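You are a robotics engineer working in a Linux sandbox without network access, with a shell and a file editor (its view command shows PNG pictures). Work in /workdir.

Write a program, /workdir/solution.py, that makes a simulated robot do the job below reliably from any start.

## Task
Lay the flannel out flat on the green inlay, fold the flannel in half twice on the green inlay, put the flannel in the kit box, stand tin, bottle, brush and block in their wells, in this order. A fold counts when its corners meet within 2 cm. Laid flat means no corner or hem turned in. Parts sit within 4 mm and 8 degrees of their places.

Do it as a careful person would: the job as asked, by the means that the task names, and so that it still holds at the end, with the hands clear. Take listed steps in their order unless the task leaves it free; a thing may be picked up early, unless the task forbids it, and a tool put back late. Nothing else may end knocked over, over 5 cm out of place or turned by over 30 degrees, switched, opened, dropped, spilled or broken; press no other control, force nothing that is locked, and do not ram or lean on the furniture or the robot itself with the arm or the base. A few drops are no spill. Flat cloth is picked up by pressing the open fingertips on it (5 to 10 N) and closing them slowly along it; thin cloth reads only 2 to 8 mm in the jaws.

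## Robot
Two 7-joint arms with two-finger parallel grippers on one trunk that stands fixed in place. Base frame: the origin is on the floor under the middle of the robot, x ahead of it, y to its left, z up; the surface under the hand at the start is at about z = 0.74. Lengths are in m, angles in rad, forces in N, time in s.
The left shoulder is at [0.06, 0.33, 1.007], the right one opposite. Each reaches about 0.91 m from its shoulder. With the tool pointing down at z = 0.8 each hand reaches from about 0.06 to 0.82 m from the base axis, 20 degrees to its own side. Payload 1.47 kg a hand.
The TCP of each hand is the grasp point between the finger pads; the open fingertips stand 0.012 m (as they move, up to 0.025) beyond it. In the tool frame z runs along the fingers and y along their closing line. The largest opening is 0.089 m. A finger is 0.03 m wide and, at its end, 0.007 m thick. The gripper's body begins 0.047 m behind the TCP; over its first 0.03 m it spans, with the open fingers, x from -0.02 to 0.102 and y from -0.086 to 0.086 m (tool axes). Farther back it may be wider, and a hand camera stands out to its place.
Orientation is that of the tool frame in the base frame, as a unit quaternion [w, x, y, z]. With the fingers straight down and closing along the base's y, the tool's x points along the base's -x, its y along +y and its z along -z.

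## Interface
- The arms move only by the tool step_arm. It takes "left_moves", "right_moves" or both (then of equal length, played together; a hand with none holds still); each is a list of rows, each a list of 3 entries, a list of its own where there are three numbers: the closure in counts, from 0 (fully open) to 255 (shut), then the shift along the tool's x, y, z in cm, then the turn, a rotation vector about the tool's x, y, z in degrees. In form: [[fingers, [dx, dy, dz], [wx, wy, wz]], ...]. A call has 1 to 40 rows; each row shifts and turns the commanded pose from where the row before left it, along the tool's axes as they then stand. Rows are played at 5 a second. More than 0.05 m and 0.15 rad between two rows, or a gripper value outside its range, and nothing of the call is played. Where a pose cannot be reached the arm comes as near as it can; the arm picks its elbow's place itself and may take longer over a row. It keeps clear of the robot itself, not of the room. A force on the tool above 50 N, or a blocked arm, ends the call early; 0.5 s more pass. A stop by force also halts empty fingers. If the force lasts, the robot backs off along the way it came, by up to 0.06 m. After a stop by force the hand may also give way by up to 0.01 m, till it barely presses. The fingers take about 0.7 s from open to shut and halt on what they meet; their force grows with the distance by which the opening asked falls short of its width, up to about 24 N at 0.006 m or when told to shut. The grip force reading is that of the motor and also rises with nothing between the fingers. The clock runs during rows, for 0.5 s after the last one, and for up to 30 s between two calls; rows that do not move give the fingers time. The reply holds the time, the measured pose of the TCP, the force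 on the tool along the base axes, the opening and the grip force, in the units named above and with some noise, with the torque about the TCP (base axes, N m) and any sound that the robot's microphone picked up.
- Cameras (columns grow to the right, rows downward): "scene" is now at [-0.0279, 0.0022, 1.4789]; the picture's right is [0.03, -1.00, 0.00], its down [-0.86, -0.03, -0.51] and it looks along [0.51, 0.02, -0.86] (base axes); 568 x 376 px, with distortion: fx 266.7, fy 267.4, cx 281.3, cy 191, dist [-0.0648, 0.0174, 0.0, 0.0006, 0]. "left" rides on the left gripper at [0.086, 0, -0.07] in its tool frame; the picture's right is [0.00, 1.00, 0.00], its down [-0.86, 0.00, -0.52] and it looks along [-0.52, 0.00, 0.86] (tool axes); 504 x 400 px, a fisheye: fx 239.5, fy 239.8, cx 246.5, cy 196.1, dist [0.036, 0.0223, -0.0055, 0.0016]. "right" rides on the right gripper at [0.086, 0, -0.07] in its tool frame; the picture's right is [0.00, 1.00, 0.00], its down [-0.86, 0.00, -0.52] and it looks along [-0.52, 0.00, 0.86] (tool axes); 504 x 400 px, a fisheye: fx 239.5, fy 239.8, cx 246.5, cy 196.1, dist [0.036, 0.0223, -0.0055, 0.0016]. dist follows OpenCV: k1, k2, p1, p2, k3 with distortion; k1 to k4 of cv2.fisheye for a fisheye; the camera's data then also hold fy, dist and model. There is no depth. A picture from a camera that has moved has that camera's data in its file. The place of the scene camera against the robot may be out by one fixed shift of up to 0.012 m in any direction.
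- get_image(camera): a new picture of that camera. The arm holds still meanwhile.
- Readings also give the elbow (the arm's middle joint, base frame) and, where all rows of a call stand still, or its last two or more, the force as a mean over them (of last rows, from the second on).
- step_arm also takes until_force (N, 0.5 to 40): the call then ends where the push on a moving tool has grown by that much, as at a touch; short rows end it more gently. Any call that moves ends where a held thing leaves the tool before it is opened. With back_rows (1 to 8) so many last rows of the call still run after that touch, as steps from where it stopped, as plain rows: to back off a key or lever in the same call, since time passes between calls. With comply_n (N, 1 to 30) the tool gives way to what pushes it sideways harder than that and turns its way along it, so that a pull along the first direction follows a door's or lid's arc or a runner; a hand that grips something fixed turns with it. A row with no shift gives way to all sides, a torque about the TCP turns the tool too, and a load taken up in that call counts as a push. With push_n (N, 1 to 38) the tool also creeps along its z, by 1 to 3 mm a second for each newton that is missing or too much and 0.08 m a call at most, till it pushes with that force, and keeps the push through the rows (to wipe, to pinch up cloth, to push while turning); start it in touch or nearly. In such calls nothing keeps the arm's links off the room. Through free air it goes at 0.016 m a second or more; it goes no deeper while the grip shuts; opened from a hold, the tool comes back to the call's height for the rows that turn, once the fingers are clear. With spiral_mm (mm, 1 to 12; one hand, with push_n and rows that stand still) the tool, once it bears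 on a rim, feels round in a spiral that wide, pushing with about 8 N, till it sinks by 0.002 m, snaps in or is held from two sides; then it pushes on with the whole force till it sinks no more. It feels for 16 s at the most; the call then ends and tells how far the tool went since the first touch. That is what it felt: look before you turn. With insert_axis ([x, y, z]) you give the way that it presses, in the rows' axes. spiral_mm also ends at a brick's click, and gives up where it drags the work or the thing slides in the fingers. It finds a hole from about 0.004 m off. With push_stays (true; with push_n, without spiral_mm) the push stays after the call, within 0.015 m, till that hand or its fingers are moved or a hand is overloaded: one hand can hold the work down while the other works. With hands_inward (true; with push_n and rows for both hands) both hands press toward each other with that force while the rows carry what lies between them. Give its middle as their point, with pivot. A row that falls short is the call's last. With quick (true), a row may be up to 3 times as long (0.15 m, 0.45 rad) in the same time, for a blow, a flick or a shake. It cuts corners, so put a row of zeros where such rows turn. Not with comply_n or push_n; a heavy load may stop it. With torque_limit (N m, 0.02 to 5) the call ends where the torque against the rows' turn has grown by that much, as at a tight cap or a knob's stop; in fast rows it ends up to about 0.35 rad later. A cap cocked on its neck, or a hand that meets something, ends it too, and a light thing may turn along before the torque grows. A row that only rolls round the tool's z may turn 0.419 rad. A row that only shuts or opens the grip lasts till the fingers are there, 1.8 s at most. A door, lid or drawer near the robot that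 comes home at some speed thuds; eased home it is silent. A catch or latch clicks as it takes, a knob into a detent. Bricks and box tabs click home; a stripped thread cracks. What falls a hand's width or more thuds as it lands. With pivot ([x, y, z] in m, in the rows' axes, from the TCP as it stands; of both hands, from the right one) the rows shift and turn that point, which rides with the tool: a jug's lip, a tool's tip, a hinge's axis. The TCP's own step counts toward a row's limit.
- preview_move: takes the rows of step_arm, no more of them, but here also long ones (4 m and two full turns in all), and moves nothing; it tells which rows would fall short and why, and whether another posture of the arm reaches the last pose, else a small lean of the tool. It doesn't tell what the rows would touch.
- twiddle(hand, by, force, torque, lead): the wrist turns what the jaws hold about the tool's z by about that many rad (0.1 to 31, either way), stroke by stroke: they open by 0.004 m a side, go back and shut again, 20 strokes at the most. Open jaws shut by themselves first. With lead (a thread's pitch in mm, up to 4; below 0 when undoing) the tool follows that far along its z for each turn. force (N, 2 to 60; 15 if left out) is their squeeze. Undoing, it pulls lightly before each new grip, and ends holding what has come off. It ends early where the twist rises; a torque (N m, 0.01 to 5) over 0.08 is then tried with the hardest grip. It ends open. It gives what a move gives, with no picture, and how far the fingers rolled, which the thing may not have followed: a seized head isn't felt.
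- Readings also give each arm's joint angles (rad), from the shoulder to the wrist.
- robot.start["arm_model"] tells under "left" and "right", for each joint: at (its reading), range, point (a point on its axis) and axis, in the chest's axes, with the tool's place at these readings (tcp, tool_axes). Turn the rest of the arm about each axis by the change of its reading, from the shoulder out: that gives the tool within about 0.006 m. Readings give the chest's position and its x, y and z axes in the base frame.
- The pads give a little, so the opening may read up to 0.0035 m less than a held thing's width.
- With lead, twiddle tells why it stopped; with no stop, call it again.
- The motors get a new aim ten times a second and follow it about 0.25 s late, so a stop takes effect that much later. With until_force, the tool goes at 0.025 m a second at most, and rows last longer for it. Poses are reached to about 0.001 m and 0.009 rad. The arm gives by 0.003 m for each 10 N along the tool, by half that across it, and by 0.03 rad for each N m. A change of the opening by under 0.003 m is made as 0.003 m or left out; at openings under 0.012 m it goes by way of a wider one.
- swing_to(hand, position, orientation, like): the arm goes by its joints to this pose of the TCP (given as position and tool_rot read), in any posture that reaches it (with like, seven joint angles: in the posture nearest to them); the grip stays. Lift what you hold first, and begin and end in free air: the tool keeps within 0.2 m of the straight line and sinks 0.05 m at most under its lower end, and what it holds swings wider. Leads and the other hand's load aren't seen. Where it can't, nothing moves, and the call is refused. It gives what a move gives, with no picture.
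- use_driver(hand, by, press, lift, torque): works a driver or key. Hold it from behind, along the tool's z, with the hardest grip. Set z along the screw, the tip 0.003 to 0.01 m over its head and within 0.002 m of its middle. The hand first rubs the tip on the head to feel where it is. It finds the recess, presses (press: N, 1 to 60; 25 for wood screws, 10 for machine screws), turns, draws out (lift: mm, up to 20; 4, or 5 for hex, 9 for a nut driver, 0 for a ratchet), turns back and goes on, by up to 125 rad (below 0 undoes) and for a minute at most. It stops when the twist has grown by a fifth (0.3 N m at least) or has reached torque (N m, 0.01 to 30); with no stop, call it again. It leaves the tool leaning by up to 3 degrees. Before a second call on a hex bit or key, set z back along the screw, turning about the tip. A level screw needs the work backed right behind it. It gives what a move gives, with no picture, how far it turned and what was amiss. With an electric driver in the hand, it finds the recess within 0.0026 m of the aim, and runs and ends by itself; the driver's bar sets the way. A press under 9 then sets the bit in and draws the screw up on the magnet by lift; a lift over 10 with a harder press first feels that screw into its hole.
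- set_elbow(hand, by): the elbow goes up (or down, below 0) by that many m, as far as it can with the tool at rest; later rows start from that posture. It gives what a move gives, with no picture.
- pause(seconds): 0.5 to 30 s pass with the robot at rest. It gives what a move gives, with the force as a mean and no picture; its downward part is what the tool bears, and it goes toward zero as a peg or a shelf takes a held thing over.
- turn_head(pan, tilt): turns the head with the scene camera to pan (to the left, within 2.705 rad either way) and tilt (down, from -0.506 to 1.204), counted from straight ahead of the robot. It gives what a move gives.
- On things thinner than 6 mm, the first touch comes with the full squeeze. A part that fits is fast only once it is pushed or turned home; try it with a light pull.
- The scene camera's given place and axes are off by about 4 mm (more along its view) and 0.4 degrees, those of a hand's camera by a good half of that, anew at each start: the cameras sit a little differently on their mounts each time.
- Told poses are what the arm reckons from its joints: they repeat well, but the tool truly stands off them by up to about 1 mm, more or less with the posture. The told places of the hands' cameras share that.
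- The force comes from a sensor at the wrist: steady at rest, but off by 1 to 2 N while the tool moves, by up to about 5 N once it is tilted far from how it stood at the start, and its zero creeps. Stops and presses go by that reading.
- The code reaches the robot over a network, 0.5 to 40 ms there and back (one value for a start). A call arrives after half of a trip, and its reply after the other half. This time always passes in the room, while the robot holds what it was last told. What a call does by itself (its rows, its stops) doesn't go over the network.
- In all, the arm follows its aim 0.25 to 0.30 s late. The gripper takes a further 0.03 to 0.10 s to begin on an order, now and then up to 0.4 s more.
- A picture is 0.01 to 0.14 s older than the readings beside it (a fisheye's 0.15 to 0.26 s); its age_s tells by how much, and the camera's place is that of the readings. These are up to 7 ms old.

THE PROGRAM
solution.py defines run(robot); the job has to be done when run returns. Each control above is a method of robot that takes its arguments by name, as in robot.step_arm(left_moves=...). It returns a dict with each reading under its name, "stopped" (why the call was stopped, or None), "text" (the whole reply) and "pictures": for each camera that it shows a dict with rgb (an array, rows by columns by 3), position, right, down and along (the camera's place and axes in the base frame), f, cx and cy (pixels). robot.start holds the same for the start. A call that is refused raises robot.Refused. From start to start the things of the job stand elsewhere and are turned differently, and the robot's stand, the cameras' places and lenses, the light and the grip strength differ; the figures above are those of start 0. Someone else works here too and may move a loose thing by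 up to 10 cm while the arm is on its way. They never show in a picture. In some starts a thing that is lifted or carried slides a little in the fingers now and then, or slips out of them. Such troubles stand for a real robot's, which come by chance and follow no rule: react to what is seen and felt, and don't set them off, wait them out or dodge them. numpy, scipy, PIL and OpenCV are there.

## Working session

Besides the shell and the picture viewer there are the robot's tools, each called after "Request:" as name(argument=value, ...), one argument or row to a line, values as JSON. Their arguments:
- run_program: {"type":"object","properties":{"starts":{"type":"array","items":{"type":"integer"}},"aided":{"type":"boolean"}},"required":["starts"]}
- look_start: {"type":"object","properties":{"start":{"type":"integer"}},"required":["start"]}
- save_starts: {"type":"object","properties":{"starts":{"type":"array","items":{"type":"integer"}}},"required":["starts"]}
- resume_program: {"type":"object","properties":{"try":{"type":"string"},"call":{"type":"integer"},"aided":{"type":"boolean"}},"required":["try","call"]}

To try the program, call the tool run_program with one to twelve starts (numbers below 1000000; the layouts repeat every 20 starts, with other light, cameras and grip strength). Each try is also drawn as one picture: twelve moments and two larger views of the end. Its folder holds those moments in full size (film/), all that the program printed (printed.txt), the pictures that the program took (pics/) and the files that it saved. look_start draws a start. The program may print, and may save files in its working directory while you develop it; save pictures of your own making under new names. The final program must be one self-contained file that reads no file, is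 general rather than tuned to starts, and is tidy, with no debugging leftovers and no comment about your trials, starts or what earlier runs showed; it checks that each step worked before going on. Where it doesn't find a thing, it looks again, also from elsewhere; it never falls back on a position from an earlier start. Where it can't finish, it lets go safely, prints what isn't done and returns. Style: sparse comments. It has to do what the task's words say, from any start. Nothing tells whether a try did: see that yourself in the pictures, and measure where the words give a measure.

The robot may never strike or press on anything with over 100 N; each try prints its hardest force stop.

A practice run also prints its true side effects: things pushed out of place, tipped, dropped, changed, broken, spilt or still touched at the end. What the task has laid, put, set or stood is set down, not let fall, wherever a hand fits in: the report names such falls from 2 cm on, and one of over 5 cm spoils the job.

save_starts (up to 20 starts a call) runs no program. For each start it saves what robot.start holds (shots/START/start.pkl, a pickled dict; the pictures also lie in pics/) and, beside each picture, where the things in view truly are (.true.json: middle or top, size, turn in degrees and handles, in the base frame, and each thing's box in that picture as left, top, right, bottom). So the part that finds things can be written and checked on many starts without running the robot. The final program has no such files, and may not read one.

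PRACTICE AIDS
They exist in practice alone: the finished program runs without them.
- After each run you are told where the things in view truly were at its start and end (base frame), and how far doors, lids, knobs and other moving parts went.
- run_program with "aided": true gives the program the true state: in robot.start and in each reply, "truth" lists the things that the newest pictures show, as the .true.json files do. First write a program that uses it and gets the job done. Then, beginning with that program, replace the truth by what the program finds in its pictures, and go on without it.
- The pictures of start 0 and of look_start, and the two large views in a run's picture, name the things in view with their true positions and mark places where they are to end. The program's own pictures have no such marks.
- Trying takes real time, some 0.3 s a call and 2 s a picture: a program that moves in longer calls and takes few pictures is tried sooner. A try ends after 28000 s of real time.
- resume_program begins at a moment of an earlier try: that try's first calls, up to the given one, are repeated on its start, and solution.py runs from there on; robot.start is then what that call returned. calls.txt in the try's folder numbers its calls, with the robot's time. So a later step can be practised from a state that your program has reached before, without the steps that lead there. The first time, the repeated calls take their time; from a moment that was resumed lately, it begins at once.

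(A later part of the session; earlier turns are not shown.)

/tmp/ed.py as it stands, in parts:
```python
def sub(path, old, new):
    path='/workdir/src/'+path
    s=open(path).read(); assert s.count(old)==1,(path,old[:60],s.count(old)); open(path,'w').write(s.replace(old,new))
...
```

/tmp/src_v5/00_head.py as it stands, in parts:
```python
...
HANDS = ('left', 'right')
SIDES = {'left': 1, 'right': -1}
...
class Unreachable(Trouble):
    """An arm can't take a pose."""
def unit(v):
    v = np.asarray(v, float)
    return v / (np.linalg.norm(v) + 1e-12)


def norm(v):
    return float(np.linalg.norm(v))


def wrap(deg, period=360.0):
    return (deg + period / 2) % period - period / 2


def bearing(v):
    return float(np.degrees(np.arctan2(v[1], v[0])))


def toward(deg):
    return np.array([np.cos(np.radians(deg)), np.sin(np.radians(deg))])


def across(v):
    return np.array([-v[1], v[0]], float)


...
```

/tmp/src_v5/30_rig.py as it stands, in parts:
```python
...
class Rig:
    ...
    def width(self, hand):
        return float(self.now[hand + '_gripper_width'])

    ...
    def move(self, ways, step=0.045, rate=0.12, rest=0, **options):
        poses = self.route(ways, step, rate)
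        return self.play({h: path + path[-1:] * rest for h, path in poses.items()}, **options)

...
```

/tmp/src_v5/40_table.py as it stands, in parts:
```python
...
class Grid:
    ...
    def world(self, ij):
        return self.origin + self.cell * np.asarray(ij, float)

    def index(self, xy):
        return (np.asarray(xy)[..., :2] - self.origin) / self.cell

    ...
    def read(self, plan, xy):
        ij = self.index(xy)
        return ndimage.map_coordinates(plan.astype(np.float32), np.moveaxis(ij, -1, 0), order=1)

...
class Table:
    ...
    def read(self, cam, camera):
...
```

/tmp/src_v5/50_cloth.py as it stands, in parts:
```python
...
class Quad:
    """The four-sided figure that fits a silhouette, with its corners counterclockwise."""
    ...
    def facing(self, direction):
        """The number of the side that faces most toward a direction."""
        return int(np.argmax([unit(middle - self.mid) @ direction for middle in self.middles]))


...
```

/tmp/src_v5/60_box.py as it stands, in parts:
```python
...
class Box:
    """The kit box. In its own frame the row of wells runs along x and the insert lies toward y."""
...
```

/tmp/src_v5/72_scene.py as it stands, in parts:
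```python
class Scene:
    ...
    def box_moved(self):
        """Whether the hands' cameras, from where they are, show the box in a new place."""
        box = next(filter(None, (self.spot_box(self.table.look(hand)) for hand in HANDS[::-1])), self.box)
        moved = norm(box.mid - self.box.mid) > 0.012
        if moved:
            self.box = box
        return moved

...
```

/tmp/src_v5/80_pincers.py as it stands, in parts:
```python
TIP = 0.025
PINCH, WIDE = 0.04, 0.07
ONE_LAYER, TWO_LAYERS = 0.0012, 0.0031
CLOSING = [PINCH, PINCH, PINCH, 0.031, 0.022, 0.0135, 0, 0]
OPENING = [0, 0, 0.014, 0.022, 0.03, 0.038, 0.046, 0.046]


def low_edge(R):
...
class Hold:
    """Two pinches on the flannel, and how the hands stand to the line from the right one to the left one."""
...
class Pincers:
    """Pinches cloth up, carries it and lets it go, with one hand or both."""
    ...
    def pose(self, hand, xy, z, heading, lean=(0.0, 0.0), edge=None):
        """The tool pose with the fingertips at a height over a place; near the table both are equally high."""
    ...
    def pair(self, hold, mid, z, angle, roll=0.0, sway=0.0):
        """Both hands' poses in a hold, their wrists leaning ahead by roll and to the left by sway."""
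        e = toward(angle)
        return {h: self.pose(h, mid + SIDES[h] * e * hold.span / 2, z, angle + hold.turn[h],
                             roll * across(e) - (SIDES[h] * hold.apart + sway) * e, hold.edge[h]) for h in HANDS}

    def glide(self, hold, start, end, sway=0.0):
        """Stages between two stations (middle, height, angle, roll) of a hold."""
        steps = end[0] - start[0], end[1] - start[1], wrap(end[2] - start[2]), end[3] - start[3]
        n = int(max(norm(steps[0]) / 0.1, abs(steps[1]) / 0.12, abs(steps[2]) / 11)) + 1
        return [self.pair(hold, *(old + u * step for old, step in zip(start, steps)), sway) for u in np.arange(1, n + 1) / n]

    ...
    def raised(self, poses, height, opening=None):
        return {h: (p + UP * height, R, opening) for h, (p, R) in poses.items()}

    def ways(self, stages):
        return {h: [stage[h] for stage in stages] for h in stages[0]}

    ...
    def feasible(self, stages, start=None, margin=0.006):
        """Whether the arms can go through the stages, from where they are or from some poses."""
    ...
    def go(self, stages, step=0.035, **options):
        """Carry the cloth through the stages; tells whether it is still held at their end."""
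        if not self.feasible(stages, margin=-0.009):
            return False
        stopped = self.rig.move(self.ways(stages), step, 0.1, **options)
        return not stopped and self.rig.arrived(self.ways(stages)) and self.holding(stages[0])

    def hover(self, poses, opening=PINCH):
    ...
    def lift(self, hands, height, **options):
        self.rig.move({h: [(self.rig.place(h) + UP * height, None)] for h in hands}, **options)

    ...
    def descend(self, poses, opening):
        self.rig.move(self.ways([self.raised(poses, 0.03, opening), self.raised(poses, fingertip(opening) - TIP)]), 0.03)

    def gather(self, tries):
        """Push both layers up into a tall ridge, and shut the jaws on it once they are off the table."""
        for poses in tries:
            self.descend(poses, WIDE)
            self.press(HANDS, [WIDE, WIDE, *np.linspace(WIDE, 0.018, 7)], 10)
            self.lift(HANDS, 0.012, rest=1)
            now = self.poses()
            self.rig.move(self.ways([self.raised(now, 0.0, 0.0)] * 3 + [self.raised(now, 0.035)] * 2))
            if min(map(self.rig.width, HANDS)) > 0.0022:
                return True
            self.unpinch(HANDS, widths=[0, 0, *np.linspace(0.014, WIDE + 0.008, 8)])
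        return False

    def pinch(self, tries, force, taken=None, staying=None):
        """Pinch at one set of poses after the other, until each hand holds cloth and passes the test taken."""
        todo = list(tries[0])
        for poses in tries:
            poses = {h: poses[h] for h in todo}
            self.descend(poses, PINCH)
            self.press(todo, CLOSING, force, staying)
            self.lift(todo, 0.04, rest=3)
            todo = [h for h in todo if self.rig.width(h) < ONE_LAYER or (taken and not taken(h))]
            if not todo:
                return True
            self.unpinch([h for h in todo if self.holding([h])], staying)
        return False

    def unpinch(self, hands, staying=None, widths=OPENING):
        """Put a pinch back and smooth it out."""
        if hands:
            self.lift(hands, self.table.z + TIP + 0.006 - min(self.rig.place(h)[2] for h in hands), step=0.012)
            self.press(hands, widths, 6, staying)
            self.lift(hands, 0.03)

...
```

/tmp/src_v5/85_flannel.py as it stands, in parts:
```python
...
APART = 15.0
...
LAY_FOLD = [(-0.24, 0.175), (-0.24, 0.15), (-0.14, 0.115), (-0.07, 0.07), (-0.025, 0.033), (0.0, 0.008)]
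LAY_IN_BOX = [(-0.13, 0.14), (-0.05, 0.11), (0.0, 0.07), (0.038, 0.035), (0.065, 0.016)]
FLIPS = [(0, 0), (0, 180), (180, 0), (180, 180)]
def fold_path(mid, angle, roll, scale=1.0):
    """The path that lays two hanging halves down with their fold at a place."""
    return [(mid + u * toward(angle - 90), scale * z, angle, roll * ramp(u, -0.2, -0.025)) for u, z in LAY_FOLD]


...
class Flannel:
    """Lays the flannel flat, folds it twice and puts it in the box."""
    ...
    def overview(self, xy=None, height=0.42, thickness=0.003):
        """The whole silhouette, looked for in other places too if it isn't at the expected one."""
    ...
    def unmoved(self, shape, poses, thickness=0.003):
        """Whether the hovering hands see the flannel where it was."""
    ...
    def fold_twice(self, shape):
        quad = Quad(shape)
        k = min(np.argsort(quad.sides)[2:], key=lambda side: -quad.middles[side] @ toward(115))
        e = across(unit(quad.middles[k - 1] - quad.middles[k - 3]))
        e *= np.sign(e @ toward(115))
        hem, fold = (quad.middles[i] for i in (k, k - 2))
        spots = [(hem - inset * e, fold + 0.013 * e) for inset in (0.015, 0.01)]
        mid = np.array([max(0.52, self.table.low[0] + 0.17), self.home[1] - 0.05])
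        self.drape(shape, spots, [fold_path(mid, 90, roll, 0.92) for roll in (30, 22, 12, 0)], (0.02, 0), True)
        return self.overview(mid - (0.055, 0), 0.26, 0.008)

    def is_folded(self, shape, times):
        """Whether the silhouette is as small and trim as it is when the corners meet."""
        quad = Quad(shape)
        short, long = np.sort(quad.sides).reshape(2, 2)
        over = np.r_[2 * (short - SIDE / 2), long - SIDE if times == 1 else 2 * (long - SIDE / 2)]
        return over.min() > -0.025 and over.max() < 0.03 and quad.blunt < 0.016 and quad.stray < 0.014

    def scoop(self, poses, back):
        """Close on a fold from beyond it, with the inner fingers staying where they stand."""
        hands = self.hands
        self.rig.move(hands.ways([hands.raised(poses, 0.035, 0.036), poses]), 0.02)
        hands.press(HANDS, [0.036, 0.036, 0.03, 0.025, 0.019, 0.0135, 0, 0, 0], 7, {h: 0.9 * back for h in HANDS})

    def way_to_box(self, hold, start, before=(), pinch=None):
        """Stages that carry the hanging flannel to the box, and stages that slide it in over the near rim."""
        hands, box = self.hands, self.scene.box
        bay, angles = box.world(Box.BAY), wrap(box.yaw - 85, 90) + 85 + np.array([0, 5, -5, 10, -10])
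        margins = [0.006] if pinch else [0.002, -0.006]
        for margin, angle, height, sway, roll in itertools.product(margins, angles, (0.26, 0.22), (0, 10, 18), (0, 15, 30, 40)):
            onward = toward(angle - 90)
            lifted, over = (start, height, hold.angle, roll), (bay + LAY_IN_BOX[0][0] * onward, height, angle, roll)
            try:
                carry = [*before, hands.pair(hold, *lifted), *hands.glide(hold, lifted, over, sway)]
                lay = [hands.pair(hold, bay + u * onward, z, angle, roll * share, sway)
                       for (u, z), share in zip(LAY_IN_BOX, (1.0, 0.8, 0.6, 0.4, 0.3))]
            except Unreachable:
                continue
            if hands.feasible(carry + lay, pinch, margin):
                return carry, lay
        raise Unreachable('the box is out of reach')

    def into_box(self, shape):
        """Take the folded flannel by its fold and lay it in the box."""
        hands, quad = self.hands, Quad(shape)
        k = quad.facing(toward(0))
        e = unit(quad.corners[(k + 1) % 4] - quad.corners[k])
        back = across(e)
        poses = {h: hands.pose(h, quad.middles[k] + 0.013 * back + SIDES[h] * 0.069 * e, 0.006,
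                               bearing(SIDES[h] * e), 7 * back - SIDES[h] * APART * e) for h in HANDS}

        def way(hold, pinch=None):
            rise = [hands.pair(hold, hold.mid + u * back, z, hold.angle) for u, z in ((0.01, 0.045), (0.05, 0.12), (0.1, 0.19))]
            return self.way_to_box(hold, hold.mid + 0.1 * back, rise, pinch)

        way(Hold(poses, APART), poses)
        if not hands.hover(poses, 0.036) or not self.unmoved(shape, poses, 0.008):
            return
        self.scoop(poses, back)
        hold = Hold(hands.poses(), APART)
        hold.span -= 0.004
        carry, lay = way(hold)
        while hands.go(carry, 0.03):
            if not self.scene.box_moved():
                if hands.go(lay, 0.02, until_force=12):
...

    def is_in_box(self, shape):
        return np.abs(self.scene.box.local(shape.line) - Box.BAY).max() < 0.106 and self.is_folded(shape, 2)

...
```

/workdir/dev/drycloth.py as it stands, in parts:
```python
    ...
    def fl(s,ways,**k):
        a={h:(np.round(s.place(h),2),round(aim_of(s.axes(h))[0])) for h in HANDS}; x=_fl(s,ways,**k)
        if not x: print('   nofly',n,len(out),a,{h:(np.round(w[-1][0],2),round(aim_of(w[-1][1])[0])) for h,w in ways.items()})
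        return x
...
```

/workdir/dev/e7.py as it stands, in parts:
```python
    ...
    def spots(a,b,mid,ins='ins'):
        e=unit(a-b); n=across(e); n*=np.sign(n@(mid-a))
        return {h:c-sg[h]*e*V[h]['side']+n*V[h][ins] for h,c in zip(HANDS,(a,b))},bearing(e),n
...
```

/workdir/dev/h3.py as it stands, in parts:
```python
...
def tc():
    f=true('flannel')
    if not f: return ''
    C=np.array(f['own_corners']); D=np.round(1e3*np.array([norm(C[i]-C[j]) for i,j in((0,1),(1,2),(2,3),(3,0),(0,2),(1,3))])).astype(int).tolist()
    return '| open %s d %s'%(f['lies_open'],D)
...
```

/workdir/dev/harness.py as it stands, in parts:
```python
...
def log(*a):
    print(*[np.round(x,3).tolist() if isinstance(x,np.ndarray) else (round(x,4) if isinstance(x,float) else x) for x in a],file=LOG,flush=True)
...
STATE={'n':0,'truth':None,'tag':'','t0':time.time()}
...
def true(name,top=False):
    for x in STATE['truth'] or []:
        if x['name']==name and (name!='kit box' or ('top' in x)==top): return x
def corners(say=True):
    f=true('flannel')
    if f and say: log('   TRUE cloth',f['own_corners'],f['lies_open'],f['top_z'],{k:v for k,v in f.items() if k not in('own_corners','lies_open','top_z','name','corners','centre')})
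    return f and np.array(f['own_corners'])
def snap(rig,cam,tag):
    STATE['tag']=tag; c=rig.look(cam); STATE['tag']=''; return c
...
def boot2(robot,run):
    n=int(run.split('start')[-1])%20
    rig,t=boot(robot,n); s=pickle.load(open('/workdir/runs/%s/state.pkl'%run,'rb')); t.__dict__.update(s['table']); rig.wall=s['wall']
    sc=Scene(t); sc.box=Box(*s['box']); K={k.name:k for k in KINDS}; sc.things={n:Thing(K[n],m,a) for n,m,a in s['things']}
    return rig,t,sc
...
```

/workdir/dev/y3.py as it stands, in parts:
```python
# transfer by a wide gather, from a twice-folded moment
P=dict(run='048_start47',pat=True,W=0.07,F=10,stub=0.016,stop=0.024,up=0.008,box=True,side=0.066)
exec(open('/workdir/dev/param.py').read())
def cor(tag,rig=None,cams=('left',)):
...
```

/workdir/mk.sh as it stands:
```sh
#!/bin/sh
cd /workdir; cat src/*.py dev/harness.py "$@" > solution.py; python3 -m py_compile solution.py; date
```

View /tmp/a.png

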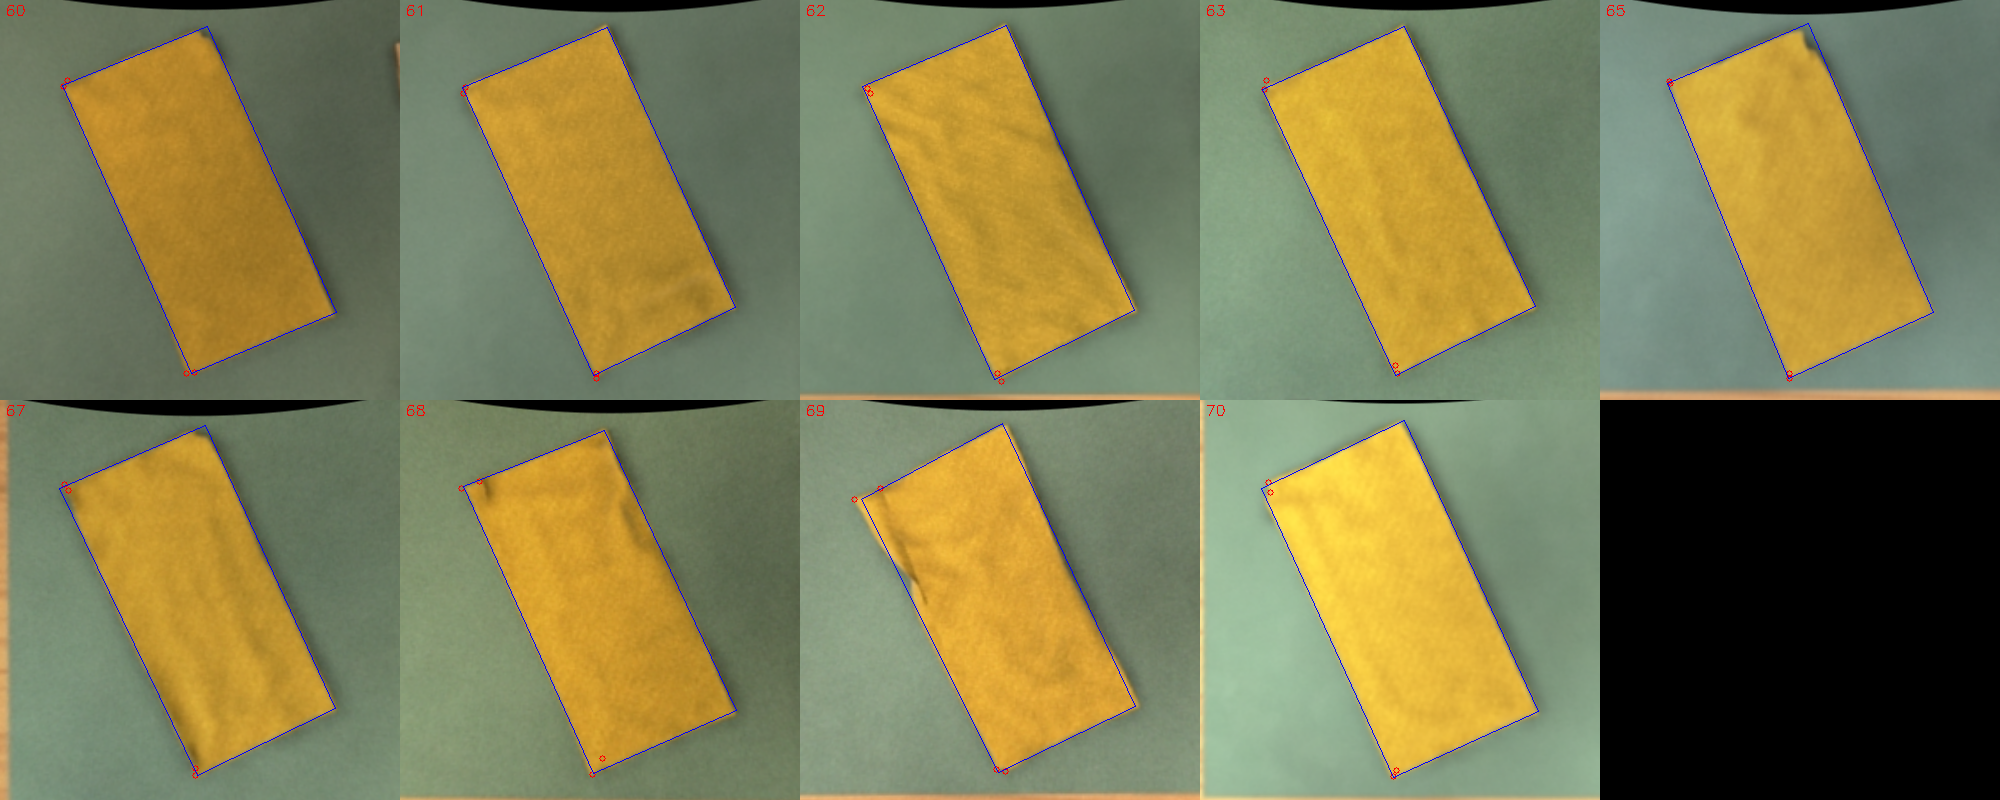

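```bash
cd /workdir && cat /tmp/ed.py
cat > /tmp/e.py <<'EOF'
exec(open('/tmp/ed.py').read())
sub('80_pincers.py','PINCH, WIDE = 0.04, 0.07','PINCH, WIDE = 0.04, 0.062')
s=open('/workdir/src/80_pincers.py').read()
i,j=s.index('    def gather(self'),s.index('    def pinch(self')
s=s[:i]+'''    def gather(self, tries):
        """Push all layers up into a tall ridge, and shut the jaws on it once they are off the table."""
        for poses in tries:
            self.descend(poses, WIDE)
            self.press(HANDS, [WIDE, WIDE, *np.linspace(WIDE, 0.024, 6)], 10)
            self.lift(HANDS, 0.008, rest=1)
            now = self.poses()
            self.rig.move(self.ways([self.raised(now, 0.0, 0.0)] * 4 + [self.raised(now, 0.03)] * 2))
            if min(map(self.rig.width, HANDS)) > 0.0022:
                return True
            self.unpinch(HANDS, widths=LOOSENING)
        return False

'''+s[j:]
s=s.replace("OPENING = [0, 0, 0.014, 0.022, 0.03, 0.038, 0.046, 0.046]\n","OPENING = [0, 0, 0.014, 0.022, 0.03, 0.038, 0.046, 0.046]\nLOOSENING = [0, 0, 0, *np.linspace(0.014, 0.08, 9), 0.08, 0.08]\n")
open('/workdir/src/80_pincers.py','w').write(s)
s=open('/workdir/src/85_flannel.py').read()
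s=s.replace("LAY_IN_BOX = [(-0.13, 0.14), (-0.05, 0.11), (0.0, 0.07), (0.038, 0.035), (0.065, 0.016)]","LAY_IN_BOX = [(-0.115, 0.095), (-0.055, 0.06), (-0.025, 0.035), (-0.005, 0.014)]")
s=s.replace("""        self.drape(shape, spots, [fold_path(mid, 90, roll, 0.92) for roll in (30, 22, 12, 0)], (0.02, 0), True)
        return self.overview(mid - (0.055, 0), 0.26, 0.008)
""","""        if self.drape(shape, spots, [fold_path(mid, 90, roll, 0.92) for roll in (30, 22, 12, 0)], (0.02, 0), True):
            self.pat(mid + (0.036, 0), toward(90))
        return self.overview(mid - (0.055, 0), 0.26, 0.008)

    def astride(self, mid, e, z):
        \"\"\"Poses of both hands near the two ends of a line across the folded flannel.\"\"\"
        return {h: self.hands.pose(h, mid + SIDES[h] * 0.066 * e, z, bearing(SIDES[h] * e), -SIDES[h] * APART * e) for h in HANDS}

    def pat(self, fold, e):
        \"\"\"Smooth a standing fold down with the shut fingers.\"\"\"
        hands = self.hands
        stages = [hands.raised(self.astride(fold + u * across(e), e, 0.004), z, 0.0)
                  for u, z in ((0.035, 0.06), (0.03, 0.022), (0.012, 0.012), (0.004, 0.003))]
        if hands.feasible(stages, margin=-0.006):
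            self.rig.move(hands.ways(stages[:1]), 0.03)
            self.rig.move(hands.ways(stages[1:]), 0.012, rest=1)
            hands.lift(HANDS, 0.07)
""")
i,j=s.index('    def scoop(self'),s.index('    def is_in_box(self')
s=s[:i]+'''    def way_to_box(self, hold, start, before=(), pinch=None):
        """Stages that carry the hanging flannel to the box, stages that slide it in over the near rim, and their direction."""
        hands, box = self.hands, self.scene.box
        bay, angles = box.world(Box.BAY), wrap(box.yaw - 85, 90) + 85 + np.array([0, 5, -5, 10, -10])
        margins = [0.006] if pinch else [0.002, -0.006]
        for margin, angle, height, sway, roll in itertools.product(margins, angles, (0.17, 0.22), (0, 10, 18), (0, 15, 30)):
            onward = toward(angle - 90)
            lifted, over = (start, height, hold.angle, roll), (bay + LAY_IN_BOX[0][0] * onward, height, angle, roll)
            try:
                carry = [*before, hands.pair(hold, *lifted), *hands.glide(hold, lifted, over, sway)]
                lay = [hands.pair(hold, bay + u * onward, z, angle, roll * share, sway)
                       for (u, z), share in zip(LAY_IN_BOX, (1.0, 0.6, 0.3, 0.0))]
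            except Unreachable:
                continue
            if hands.feasible(carry + lay, pinch, margin):
                return carry, lay, onward
        raise Unreachable('the box is out of reach')

    def into_box(self, shape):
        """Gather the folded flannel next to its fold, lay it in the box and smooth the gather out."""
        hands, quad = self.hands, Quad(shape)
        k = quad.facing(toward(0))
        e = unit(quad.corners[(k + 1) % 4] - quad.corners[k])
        back = across(e)
        poses = self.astride(quad.middles[k] + 0.05 * back, e, 0.006)

        def way(hold, pinch=None):
            return self.way_to_box(hold, hold.mid + 0.04 * back, [hands.pair(hold, hold.mid + 0.02 * back, 0.09, hold.angle)], pinch)

        way(Hold(poses, APART), poses)
        if not (hands.hover(poses, WIDE) and self.unmoved(shape, poses, 0.008) and hands.gather([poses])):
            return
        hold = Hold(hands.poses(), APART)
        hold.span -= 0.002
        carry, lay, onward = way(hold)
        while hands.go(carry, 0.04):
            if not self.scene.box_moved():
                if hands.go(lay, 0.02, until_force=12):
                    hands.press(HANDS, LOOSENING, 6, {h: -onward for h in HANDS})
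                    hands.lift(HANDS, 0.08)
                break
            now = Hold(hands.poses())
            hold.angle = now.angle
            carry, lay, onward = self.way_to_box(hold, now.mid)

'''+s[j:]
open('/workdir/src/85_flannel.py','w').write(s)
EOF
python /tmp/e.py
cat > dev/y4.py <<'EOF'
# fold 2 (+ pat, box) with the source's code from a once-folded moment
P=dict(run='048_start47',shift=0.0,box=True)
exec(open('/workdir/dev/param.py').read())
def cor(tag,rig=None,cams=('left',)):
    for c in cams if rig else (): snap(rig,c,tag)
    f=true('flannel')
    if not f: log(tag,None); return
    C=np.array(f['own_corners']); log('C',tag,'xy %.0f'%(1e3*max(norm((a-b)[:2]) for a in C for b in C)),np.round(1e3*(C-(0,0,.74))).astype(int).tolist(),'top',f['top_z'],[rig.width(h) for h in HANDS] if rig else ''); return C
_drape=Flannel.drape
def drape(self,shape,spots,*a):
    e=unit(np.subtract(*spots[0])); STATE['e']=e
    return _drape(self,shape,[[x+P['shift']*across(e) for x in s] for s in spots],*a)
Flannel.drape=drape
_g=Pincers.gather
def gather(self,tries):
    C0=cor('before'); r=_g(self,tries); C1=cor('pinched',self.rig,HANDS)
    if C0 is not None and C1 is not None: log('along',np.round(1e3*(C1-C0)[:,:2]@across(STATE['e'])))
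    return r
Pincers.gather=gather
_pat=Flannel.pat
def pat(self,*a):
    cor('laid',self.rig); _pat(self,*a)
Flannel.pat=pat
_pr=Pincers.press
def press(self,hands,op,*a,**k):
    if op is LOOSENING: cor('down',self.rig)
    _pr(self,hands,op,*a,**k)
    cor('loose' if op is LOOSENING else 'ridge',self.rig)
Pincers.press=press
def run(robot):
    rig,t,sc=boot2(robot,P['run']); fl=Flannel(sc); hands=fl.hands; log(P)
    shape=fl.overview(fl.home+(0.01,0),0.42,0.005)
    shape=fl.fold_twice(shape); cor('fold2'); fl.is_folded(shape,2)
    if P['box']:
        fl.into_box(shape); shape=fl.overview(sc.box.world(Box.BAY),0.3,0.016); cor('box'); fl.is_in_box(shape)
    print(*[l for l in open('log.txt') if not l.startswith(('#','   ','{','C before'))],sep='')
EOF
echo "P.update(shift=0.005)" > dev/param.py; ./mk.sh dev/h2.py dev/h3.py dev/y4.py; cat dev/drycloth.py | head -60; sed -n 1,140p src/72_scene.py
```

```text
def sub(path, old, new):
    path='/workdir/src/'+path
    s=open(path).read(); assert s.count(old)==1,(path,old[:60],s.count(old)); open(path,'w').write(s.replace(old,new))
def cut(path, start, end, new):
    path='/workdir/src/'+path
    s=open(path).read(); a=s.index(start); b=s.index(end,a) if end else len(s); open(path,'w').write(s[:a]+new+s[b:])
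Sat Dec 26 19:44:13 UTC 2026
import sys,time
exec(open('/workdir/dev/dry.py').read())
src=open('/workdir/dev/plancheck.py').read(); exec(src[src.index('FULL='):src.index('for n in')])
def poly(t,P):
    m=np.zeros(t.grid.shape,np.uint8); cv2.fillPoly(m,[np.int32(np.round(t.grid.index(np.array(P))))[:,::-1]],1); return Shape(t.grid,m>0)
def rect(t,c,a,b,ang,skew=0): return poly(t,[c+toward(ang)*u*a/2+across(toward(ang))*(v*b/2+u*skew) for u,v in((1,1),(-1,1),(-1,-1),(1,-1))])
Flannel.closer=lambda s,shape,h,tip:(shape,tip); Flannel.unmoved=lambda *a:True; RELEASE=1
for nm in('pull','drape'):
    def w(s,*a,f=getattr(Flannel,nm),nm=nm,**k):
        x=f(s,*a,**k)
        if not x: out.append('NO'+nm)
        return x
    setattr(Flannel,nm,w)
_ab=Pincers.abandon
def ab(s,h): out.append('ABANDON'); _ab(s,h)
Pincers.abandon=ab
_go=Pincers.go
def go(s,st,*a,**k):
    r=_go(s,st,*a,**k); LE.append(max(norm(aim_of(x[h][1])[1]) for x in st for h in x))
    if not r: out.append('GOFAIL')
    return r
Pincers.go=go
import os
SD=[(1,-1)]
_ch=Pincers.choose
def ch(s,paths,pinches=(None,),*a,**k):
    p,i=_ch(s,paths,pinches,*a,**k)
    if list(pinches)==[None] and p: out.append('[%s]'%('E%d,%d'%(p[0][3],100*(p[0][0][1]-p[-1][0][1])) if p[0][3] else 'flat%d'%p[-1][3]))
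    return p,i
Pincers.choose=ch
if os.environ.get('WHY'):
    _re=Rig.rehearse
    def re(s,poses,q=None,cl=None):
        g,e=_re(s,poses,q,cl)
        if cl and g<=0.006:
            qq=dict(q); op=dict(s.opening)
            for k,stage in enumerate(zip(*poses.values())):
                bad=None
                for h,(p,R,w) in zip(poses,stage):
                    x=s.chain[h].solve(p,R,qq[h],rounds=10); op[h]=w
                    if x is None or not s.chain[h].allows(x): bad=('limit',h,x if x is None else np.round(x,2)); break
                    qq[h]=x
                    if cl(h,x,w)<=0.006: bad=('scene',h)
                if not bad and s.off_wall('right',qq['right'])<=0.002: bad=('wall',np.round(qq['right'],2))
                if not bad and s.room(qq,op)<=0.006: bad=('arms',)
                if bad: print('   why',n,len(out),k,'/',len(poses[h]),round(g,3),*bad,[np.round(x[0],2) for x in stage]); break
        return g,e
    Rig.rehearse=re
    _fl=Rig.fly
    def fl(s,ways,**k):
        a={h:(np.round(s.place(h),2),round(aim_of(s.axes(h))[0])) for h in HANDS}; x=_fl(s,ways,**k)
        if not x: print('   nofly',n,len(out),a,{h:(np.round(w[-1][0],2),round(aim_of(w[-1][1])[0])) for h,w in ways.items()})
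        return x
    Rig.fly=fl
    _rc=Rig.reach
    def rc(s,h,place,hd,lean=(0,0),along=None):
        try: return _rc(s,h,place,hd,lean,along)
        except Unreachable:
            if along is None: print('   unreach',n,len(out),h,np.round(place(aim(hd,lean)),2),round(hd))
            raise
class Scene:
    """What is known of the box and the four things, kept up by the right hand's camera."""

    LOOKOUTS = [(-0.02, -0.36, 0.42, 0), (0.12, -0.2, 0.32, 30), (0.1, -0.46, 0.32, 0), (-0.12, -0.2, 0.34, 60),
                (0.02, 0.0, 0.34, 30), (-0.1, -0.45, 0.34, 90), (0.05, 0.12, 0.3, 60), (0.2, -0.34, 0.26, 0)]

    def __init__(self, table):
        self.table, self.rig = table, table.rig
        self.box = None
        self.things = {}
        self.stowed = []

    def survey(self, wanted=()):
        """Look over the table, from more and more places until the box and the wanted things show."""
        cams, box, things = [], None, {}
        for dx, dy, height, heading in self.LOOKOUTS:
            cam = self.table.view('right', self.table.mid + (dx, dy), height, heading)
            if cam is None:
                continue
            cams.append(cam)
            box = box or self.spot_box(cam)
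            if len(cams) < 3:
                continue
            for kind in KINDS:
                if kind.name not in things and kind.name not in self.stowed:
                    thing = locate(self.table, cams, kind)
                    if thing:
                        things[kind.name] = thing
            if box and all(name in things for name in wanted):
                break
        if box is None:
            raise Trouble('the kit box is not to be seen')
        self.box, self.things = box, things

    def find_box(self):
        """Check from above that the box stands where it stood, else look for it anew."""
        self.table.park('left')
        cam = self.table.view('right', self.box.mid, 0.3, self.rig.azimuth('right', self.box.mid))
        box = cam and self.spot_box(cam)
        if box and norm(box.mid - self.box.mid) < 0.01:
            self.box = box
        else:
            self.survey()

    def box_moved(self):
        """Whether the hands' cameras, from where they are, show the box in a new place."""
        box = next(filter(None, (self.spot_box(self.table.look(hand)) for hand in HANDS[::-1])), self.box)
        moved = norm(box.mid - self.box.mid) > 0.012
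        if moved:
            self.box = box
        return moved

    def spot_box(self, cam):
        box = Box.search(self.table, cam)
        return box if box and box.refine(cam, self.empty_wells()) else None

    def empty_wells(self):
        return [name for name in Box.WELLS if name not in self.stowed]

    def around(self, xy):
        """Close pictures of a place from three sides."""
        cams = []
        azimuth = self.rig.azimuth('right', xy)
        offsets = [-115, 0, 115]
        if wrap(aim_of(self.rig.axes('right'))[0] - azimuth) > 0:
            offsets.reverse()
        for offset in offsets:
            heading = azimuth + offset
            p = at(xy + 0.025 * toward(heading), self.table.z + 0.125)
            try:
                pose = self.rig.reach('right', lambda R: p, heading)
            except Unreachable:
                continue
            if self.rig.fly({'right': [(*pose, 0.0887)]}):
                cams.append(self.table.look('right'))
        return cams

    def inspect(self, kind):
        """A thing's pose from close by."""
        for _ in range(4):
            known = self.things.get(kind.name)
            if known:
                thing = locate(self.table, self.around(known.mid[:2]), kind, known.mid)
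                if thing:
                    self.things[kind.name] = thing
                    if norm(thing.mid - known.mid) < 0.03:
                        return thing
                    continue
            self.survey([kind.name])
        raise Trouble('the %s is not to be found' % kind.name)

    def study_box(self, *wells):
        """Fit the box from close pictures around some of its wells, and give the pictures."""
        for _ in range(3):
            spot = np.mean([self.box.well(name) for name in wells], 0)
            cams = self.around(spot)
            fits = [Box(self.box.mid, self.box.yaw, self.box.z) for _ in cams]
            fits = [box for box, cam in zip(fits, cams) if box.refine(cam, self.empty_wells())]
            if len(fits) >= 2 and np.ptp([box.well(wells[-1]) for box in fits], axis=0).max() < 0.005:
                self.box = Box(np.mean([box.mid for box in fits], 0), np.mean([box.yaw for box in fits]), self.box.z)
                return cams
            if fits and not self.empty_wells():
                return cams
            self.survey()
        raise Trouble('the wells are not to be seen')

    def seat(self, kind, yaw=0.0):
        """A thing's pose when it stands in its well."""
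        z = self.table.z + Box.FLOOR + kind.length / 2
        return Thing(kind, at(self.box.well(kind.name), z), spin(self.box.yaw + yaw))

    def in_well(self, thing):
        off = thing.mid - self.seat(thing.kind).mid
        return thing.match > 0.45 and norm(off[:2]) < 0.008 and abs(off[2]) < 0.007 and thing.tilt < 9

    def is_seated(self, kind, cams):
        seat = self.seat(kind.sunk(Box.INSERT - Box.FLOOR))
        return self.in_well(seat.fitted([Peep(cam, seat.kind, seat.mid, 0.002) for cam in cams], 10, 0.1))

    def distance(self, points, skip=None):
        """From points to the box and to the things that stand about."""
        things = [thing for name, thing in self.things.items() if name != skip]
        things += [self.seat(kind) for kind in KINDS if kind.name in self.stowed]
        return np.min([solid.distance(points) for solid in [self.box, *things]], 0)

    def clearance(self, hand, q, opening, skip=None, held=None):
        """The least gap from an arm, and from what it holds, to the things on the table and to the table."""
        p, R = self.rig.chain[hand].frames(q)[:2]
        points, radii = (part[2:] for part in self.rig.balls(hand, q, opening))
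        gap = np.min(points[:, 2] - radii) - self.table.z
        fingers = finger_balls(opening)
        fine = np.vstack([fingers, [(0.102, y, -0.047, 0.002) for y in (-0.025, 0.025)]])
        if held:
            skin = held.kind.skin @ held.axes.T + held.mid
            fine = np.vstack([fine, np.c_[skin, np.zeros(len(skin))]])
            gap = min(gap, np.min((p + skin @ R.T)[:, 2]) - self.table.z)
        points, radii = np.vstack([points, p + fine[:, :3] @ R.T]), np.r_[radii, fine[:, 3]]
        return min(gap, np.min(self.distance(points, skip) - radii))
```

Request:
resume_program(
  try="048_start47",
  call=103,
  aided=true,
)

```text
start 47: the program ran to its end; ended at 266 s after 43 calls; force stops 0; side effects: none; picture: runs/057_start47/film.png
truly, at the start (base frame, m): flannel middle [0.433, 0.14, 0.756], its own corners [[0.543, 0.164, 0.741], [0.435, 0.138, 0.741], [0.283, 0.102, 0.741], [0.439, 0.207, 0.741]], 25% lying open; green inlay top [0.47, 0.15, 0.74], turned -90.0 degrees; kit box top [0.402, -0.146, 0.746], turned 175.0 degrees; kit box middle [0.4, -0.179, 0.755], turned 175.0 degrees; polish tin middle [0.594, -0.255, 0.763], turned -42.0 degrees; cleaner bottle middle [0.598, -0.379, 0.751], turned -172.0 degrees; round brush middle [0.594, -0.171, 0.773], turned -83.0 degrees; buffing block middle [0.576, -0.051, 0.752], turned 109.0 degrees; small goods board middle [0.598, -0.207, 0.743], turned -83.0 degrees
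truly, at the end (base frame, m): flannel middle [0.407, -0.153, 0.749], its own corners [[0.346, -0.069, 0.755], [0.33, -0.085, 0.757], [0.328, -0.076, 0.752], [0.341, -0.073, 0.749]], 26% lying open; green inlay top [0.47, 0.15, 0.74], turned -90.0 degrees; kit box top [0.402, -0.146, 0.746], turned 175.0 degrees; kit box middle [0.4, -0.179, 0.755], turned 175.0 degrees; polish tin middle [0.594, -0.255, 0.763], turned -42.0 degrees; cleaner bottle middle [0.598, -0.379, 0.751], turned -172.0 degrees; round brush middle [0.594, -0.171, 0.773], turned -83.0 degrees; buffing block middle [0.576, -0.051, 0.752], turned 109.0 degrees; small goods board middle [0.598, -0.207, 0.743], turned -83.0 degrees; purple t-shirt middle [0.463, 0.73, 0.772], its own corners (two of the hem, then the upper outer ends) [[0.384, 0.725, 0.741], [0.456, 0.734, 0.741], [0.512, 0.631, 0.741], [0.408, 0.806, 0.741]], the middle of its top edge [0.547, 0.707, 0.745], 20% lying open
VIEW 3 area 0.52 sides [314, 158, 319, 156] diag [355, 352] blunt 5 stray 3 | open 0.51 d [6, 313, 4, 314, 318, 309] 
C ridge xy 279 [[314, 225, 5], [320, 224, 3], [569, 337, 1], [563, 336, 4]] top 0.77 [0.0248, 0.0239]
C pinched xy 252 [[322, 227, 6], [324, 222, 4], [555, 323, 1], [542, 322, 3]] top 0.8 [0.0023, 0.0036]
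along [-33.0, -28.0, 33.0, 41.0]
DRAPE 16 True
C laid xy 24 [[390, 228, 9], [380, 213, 8], [379, 221, 2], [398, 229, 4]] top 0.765 [0.0229, 0.0225]
VIEW 23 area 0.27 sides [170, 160, 159, 156] diag [227, 229] blunt 9 stray 7 | open 0.26 d [19, 10, 21, 9, 16, 24] 
C fold2 xy 24 [[391, 228, 9], [380, 213, 8], [379, 221, 2], [398, 229, 4]] top 0.765 
FOLDED 2 True
C ridge xy 21 [[417, 234, 6], [403, 218, 8], [400, 225, 2], [418, 231, 3]] top 0.768 [0.0225, 0.0239]
C pinched xy 21 [[432, 229, 7], [419, 212, 10], [415, 221, 3], [431, 227, 3]] top 0.801 [0.0063, 0.0036]
along [-38.0, -35.0, -33.0, -29.0]
C down xy 21 [[327, -65, 13], [314, -81, 16], [312, -72, 13], [325, -69, 9]] top 0.783 [0.0063, 0.0036]
C loose xy 23 [[346, -69, 14], [330, -85, 16], [328, -76, 12], [341, -73, 9]] top 0.766 [0.08, 0.0804]
INTO_BOX 40 
VIEW 43 area 0.26 sides [170, 164, 141, 151] diag [216, 225] blunt 11 stray 9 | open 0.26 d [23, 10, 14, 9, 20, 18] 
C box xy 23 [[346, -69, 15], [330, -85, 17], [328, -76, 12], [341, -73, 9]] top 0.766 
FOLDED 2 False
INBOX False [0.09, 0.087]
```

```bash
cd /workdir; python dev/pv.py '057*' 5 0.8 over ridge pinched laid down loose; grep -A12 "DRAPE" runs/057_start47/log.txt | cut -c1-220
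```

```text
DRAPE 16 True
# 17 get_image left t=None (2)  
C laid xy 24 [[390, 228, 9], [380, 213, 8], [379, 221, 2], [398, 229, 4]] top 0.765 [0.0229, 0.0225]
# 18 step_arm  t=219.1 (5)   l [0.5204, 0.2077, 0.8324] F[0.0, -0.1, 0.1] w0.0/16.6 r [0.5212, 0.092, 0.8328] F[-0.2, -0.7, -0.8] w0.0/16.9
# 19 step_arm  t=221.5 (10)   l [0.5523, 0.2084, 0.7751] F[-0.1, 0.2, 0.1] w0.0/17.0 r [0.5519, 0.0916, 0.7748] F[-0.4, -0.6, -0.2] w0.0/17.2
# 20 step_arm  t=222.6 (6)   l [0.5525, 0.2089, 0.8455] F[-0.3, 0.1, -0.1] w0.0/16.4 r [0.5518, 0.0919, 0.8451] F[0.0, -1.1, -0.1] w0.0/17.2
# 21 step_arm  t=224.5 (5)   r [0.4001, -0.2387, 0.9912] F[0.0, -0.7, -0.3] w0.0403/0.1
# 22 step_arm  t=226.8 (6)   l [0.3928, 0.1494, 0.916] F[0.1, 0.1, -0.1] w0.0399/0.1
# 23 get_image left t=None (2)  
VIEW 23 area 0.27 sides [170, 160, 159, 156] diag [227, 229] blunt 9 stray 7 | open 0.26 d [19, 10, 21, 9, 16, 24] 
C fold2 xy 24 [[391, 228, 9], [380, 213, 8], [379, 221, 2], [398, 229, 4]] top 0.765 
FOLDED 2 True
# 24 step_arm  t=229.3 (5)   l [0.4955, 0.2107, 0.8642] F[0.0, 0.1, 0.0] w0.0615/0.0 r [0.4971, 0.0934, 0.8638] F[-0.1, -0.3, -0.3] w0.0619/0.0
```

View /tmp/a.png

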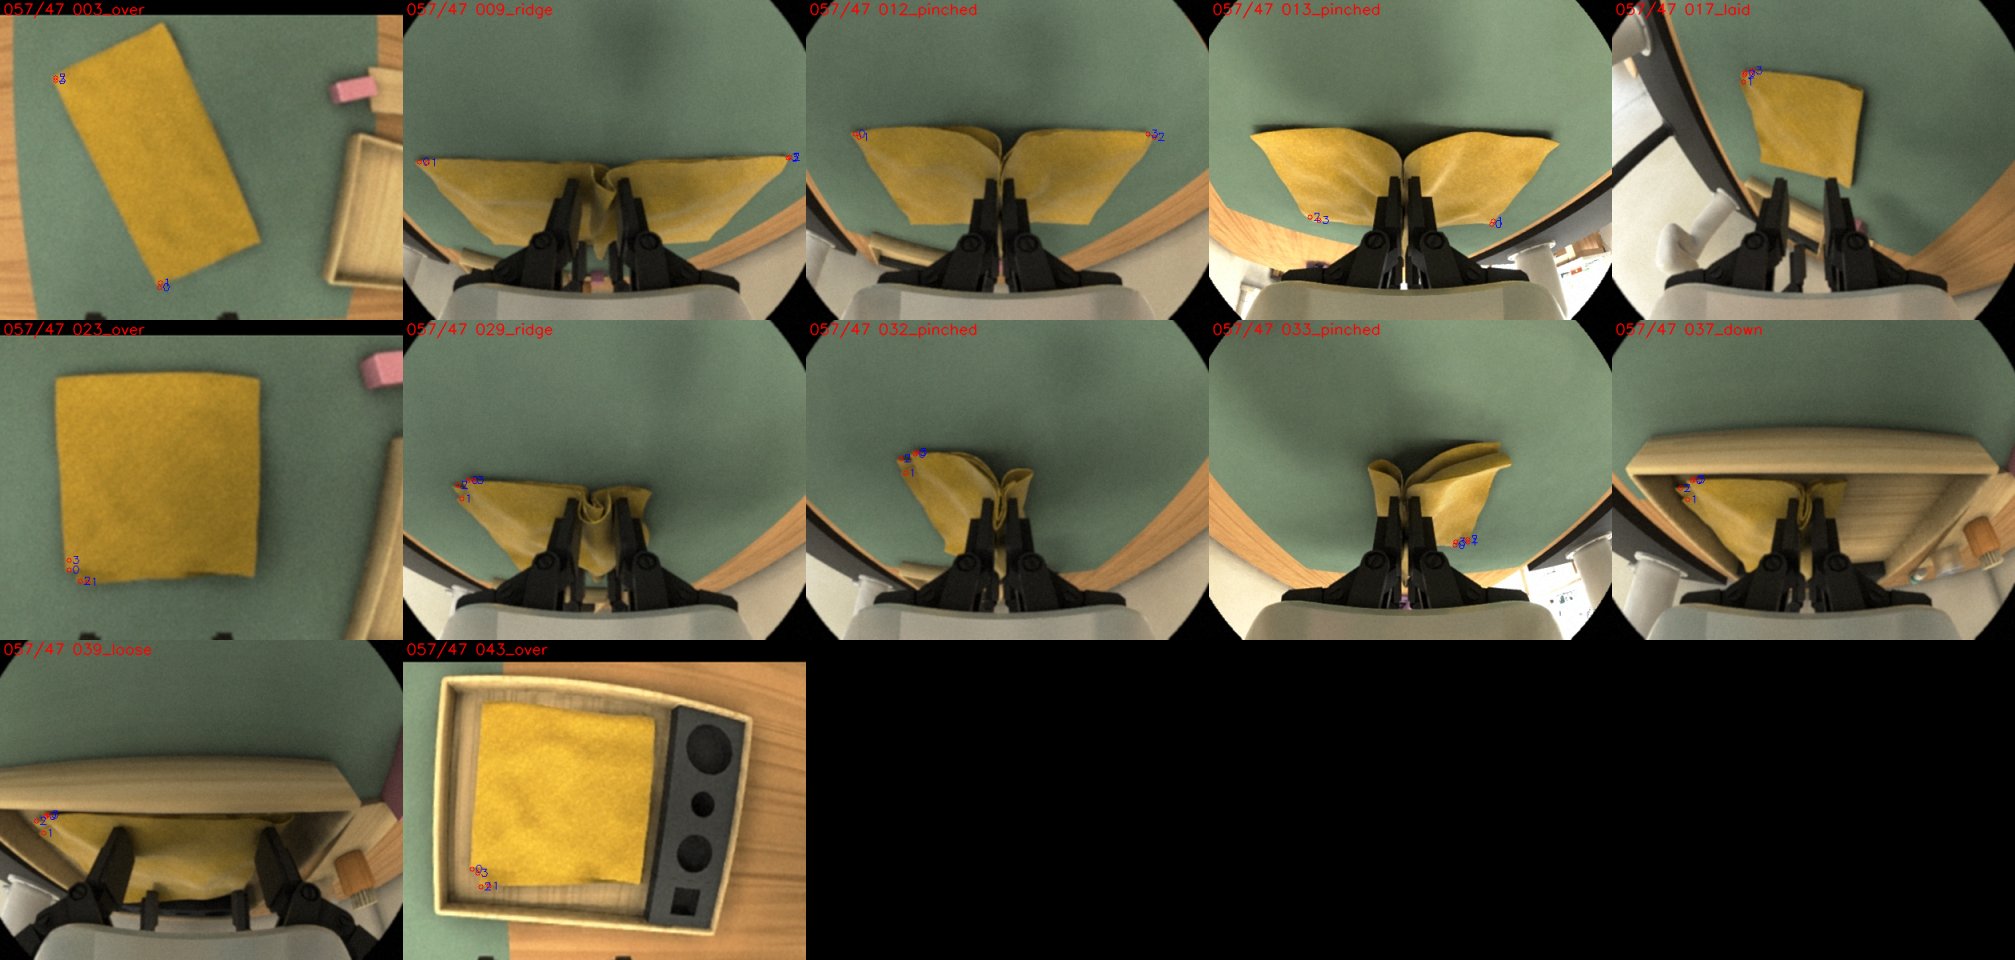

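```bash
cd /workdir && cat >> dev/y4.py <<'EOF'
def _g(self,tries):
    W=P.get('W',0.062); poses=tries[0]
    self.descend(poses,W)
    if P.get('up'):
        self.press(HANDS,[W,W,*np.linspace(W,P['stop'],7)],P.get('F',10)); self.lift(HANDS,P['up'],rest=1); now=self.poses()
        self.rig.move(self.ways([self.raised(now,0.0,P.get('shut',0.0))]*4+[self.raised(now,0.03)]*2))
    else:
        self.press(HANDS,[W,W,*np.linspace(W,0.0135,7),0,0,0],P.get('F',10)); self.lift(HANDS,0.04,rest=2)
    return True
EOF
echo "P.update(shift=0.005,box=False)" > dev/param.py; ./mk.sh dev/h2.py dev/h3.py dev/y4.py
```

```text
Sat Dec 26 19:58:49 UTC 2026
```

Request:
resume_program(
  try="048_start47",
  call=103,
  aided=true,
)

```text
start 47: the program ran to its end; ended at 226 s after 22 calls; force stops 0; side effects: none; picture: runs/058_start47/film.png
truly, at the start (base frame, m): flannel middle [0.433, 0.14, 0.756], its own corners [[0.543, 0.164, 0.741], [0.435, 0.138, 0.741], [0.283, 0.102, 0.741], [0.439, 0.207, 0.741]], 25% lying open; green inlay top [0.47, 0.15, 0.74], turned -90.0 degrees; kit box top [0.402, -0.146, 0.746], turned 175.0 degrees; kit box middle [0.4, -0.179, 0.755], turned 175.0 degrees; polish tin middle [0.594, -0.255, 0.763], turned -42.0 degrees; cleaner bottle middle [0.598, -0.379, 0.751], turned -172.0 degrees; round brush middle [0.594, -0.171, 0.773], turned -83.0 degrees; buffing block middle [0.576, -0.051, 0.752], turned 109.0 degrees; small goods board middle [0.598, -0.207, 0.743], turned -83.0 degrees
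truly, at the end (base frame, m): flannel middle [0.463, 0.152, 0.744], its own corners [[0.39, 0.227, 0.748], [0.379, 0.212, 0.747], [0.378, 0.22, 0.741], [0.396, 0.231, 0.744]], 26% lying open; green inlay top [0.47, 0.15, 0.74], turned -90.0 degrees; kit box top [0.402, -0.146, 0.746], turned 175.0 degrees; kit box middle [0.4, -0.179, 0.755], turned 175.0 degrees; polish tin middle [0.594, -0.255, 0.763], turned -42.0 degrees; cleaner bottle middle [0.598, -0.379, 0.751], turned -172.0 degrees; round brush middle [0.594, -0.171, 0.773], turned -83.0 degrees; buffing block middle [0.576, -0.051, 0.752], turned 109.0 degrees; small goods board middle [0.598, -0.207, 0.743], turned -83.0 degrees
VIEW 3 area 0.52 sides [314, 158, 319, 156] diag [355, 352] blunt 5 stray 3 | open 0.51 d [6, 313, 4, 314, 318, 309] 
C ridge xy 273 [[315, 216, 5], [319, 215, 4], [562, 333, 1], [551, 332, 3]] top 0.77 [0.0032, 0.0036]
C pinched xy 248 [[324, 227, 6], [326, 222, 4], [552, 325, 1], [540, 325, 3]] top 0.803 [0.0032, 0.0032]
along [-35.0, -30.0, 35.0, 42.0]
DRAPE 15 True
C laid xy 25 [[390, 227, 8], [379, 212, 7], [378, 220, 1], [396, 231, 4]] top 0.767 [0.0225, 0.0225]
VIEW 22 area 0.27 sides [172, 163, 158, 152] diag [225, 232] blunt 13 stray 9 | open 0.26 d [19, 10, 21, 8, 16, 26] 
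C fold2 xy 25 [[390, 227, 8], [379, 212, 7], [378, 220, 1], [396, 231, 4]] top 0.767 
FOLDED 2 False
```

```bash
cd /workdir; python dev/pv.py '058*' 3 1.2 over ridge pinched laid
```

```text
(no output)
```

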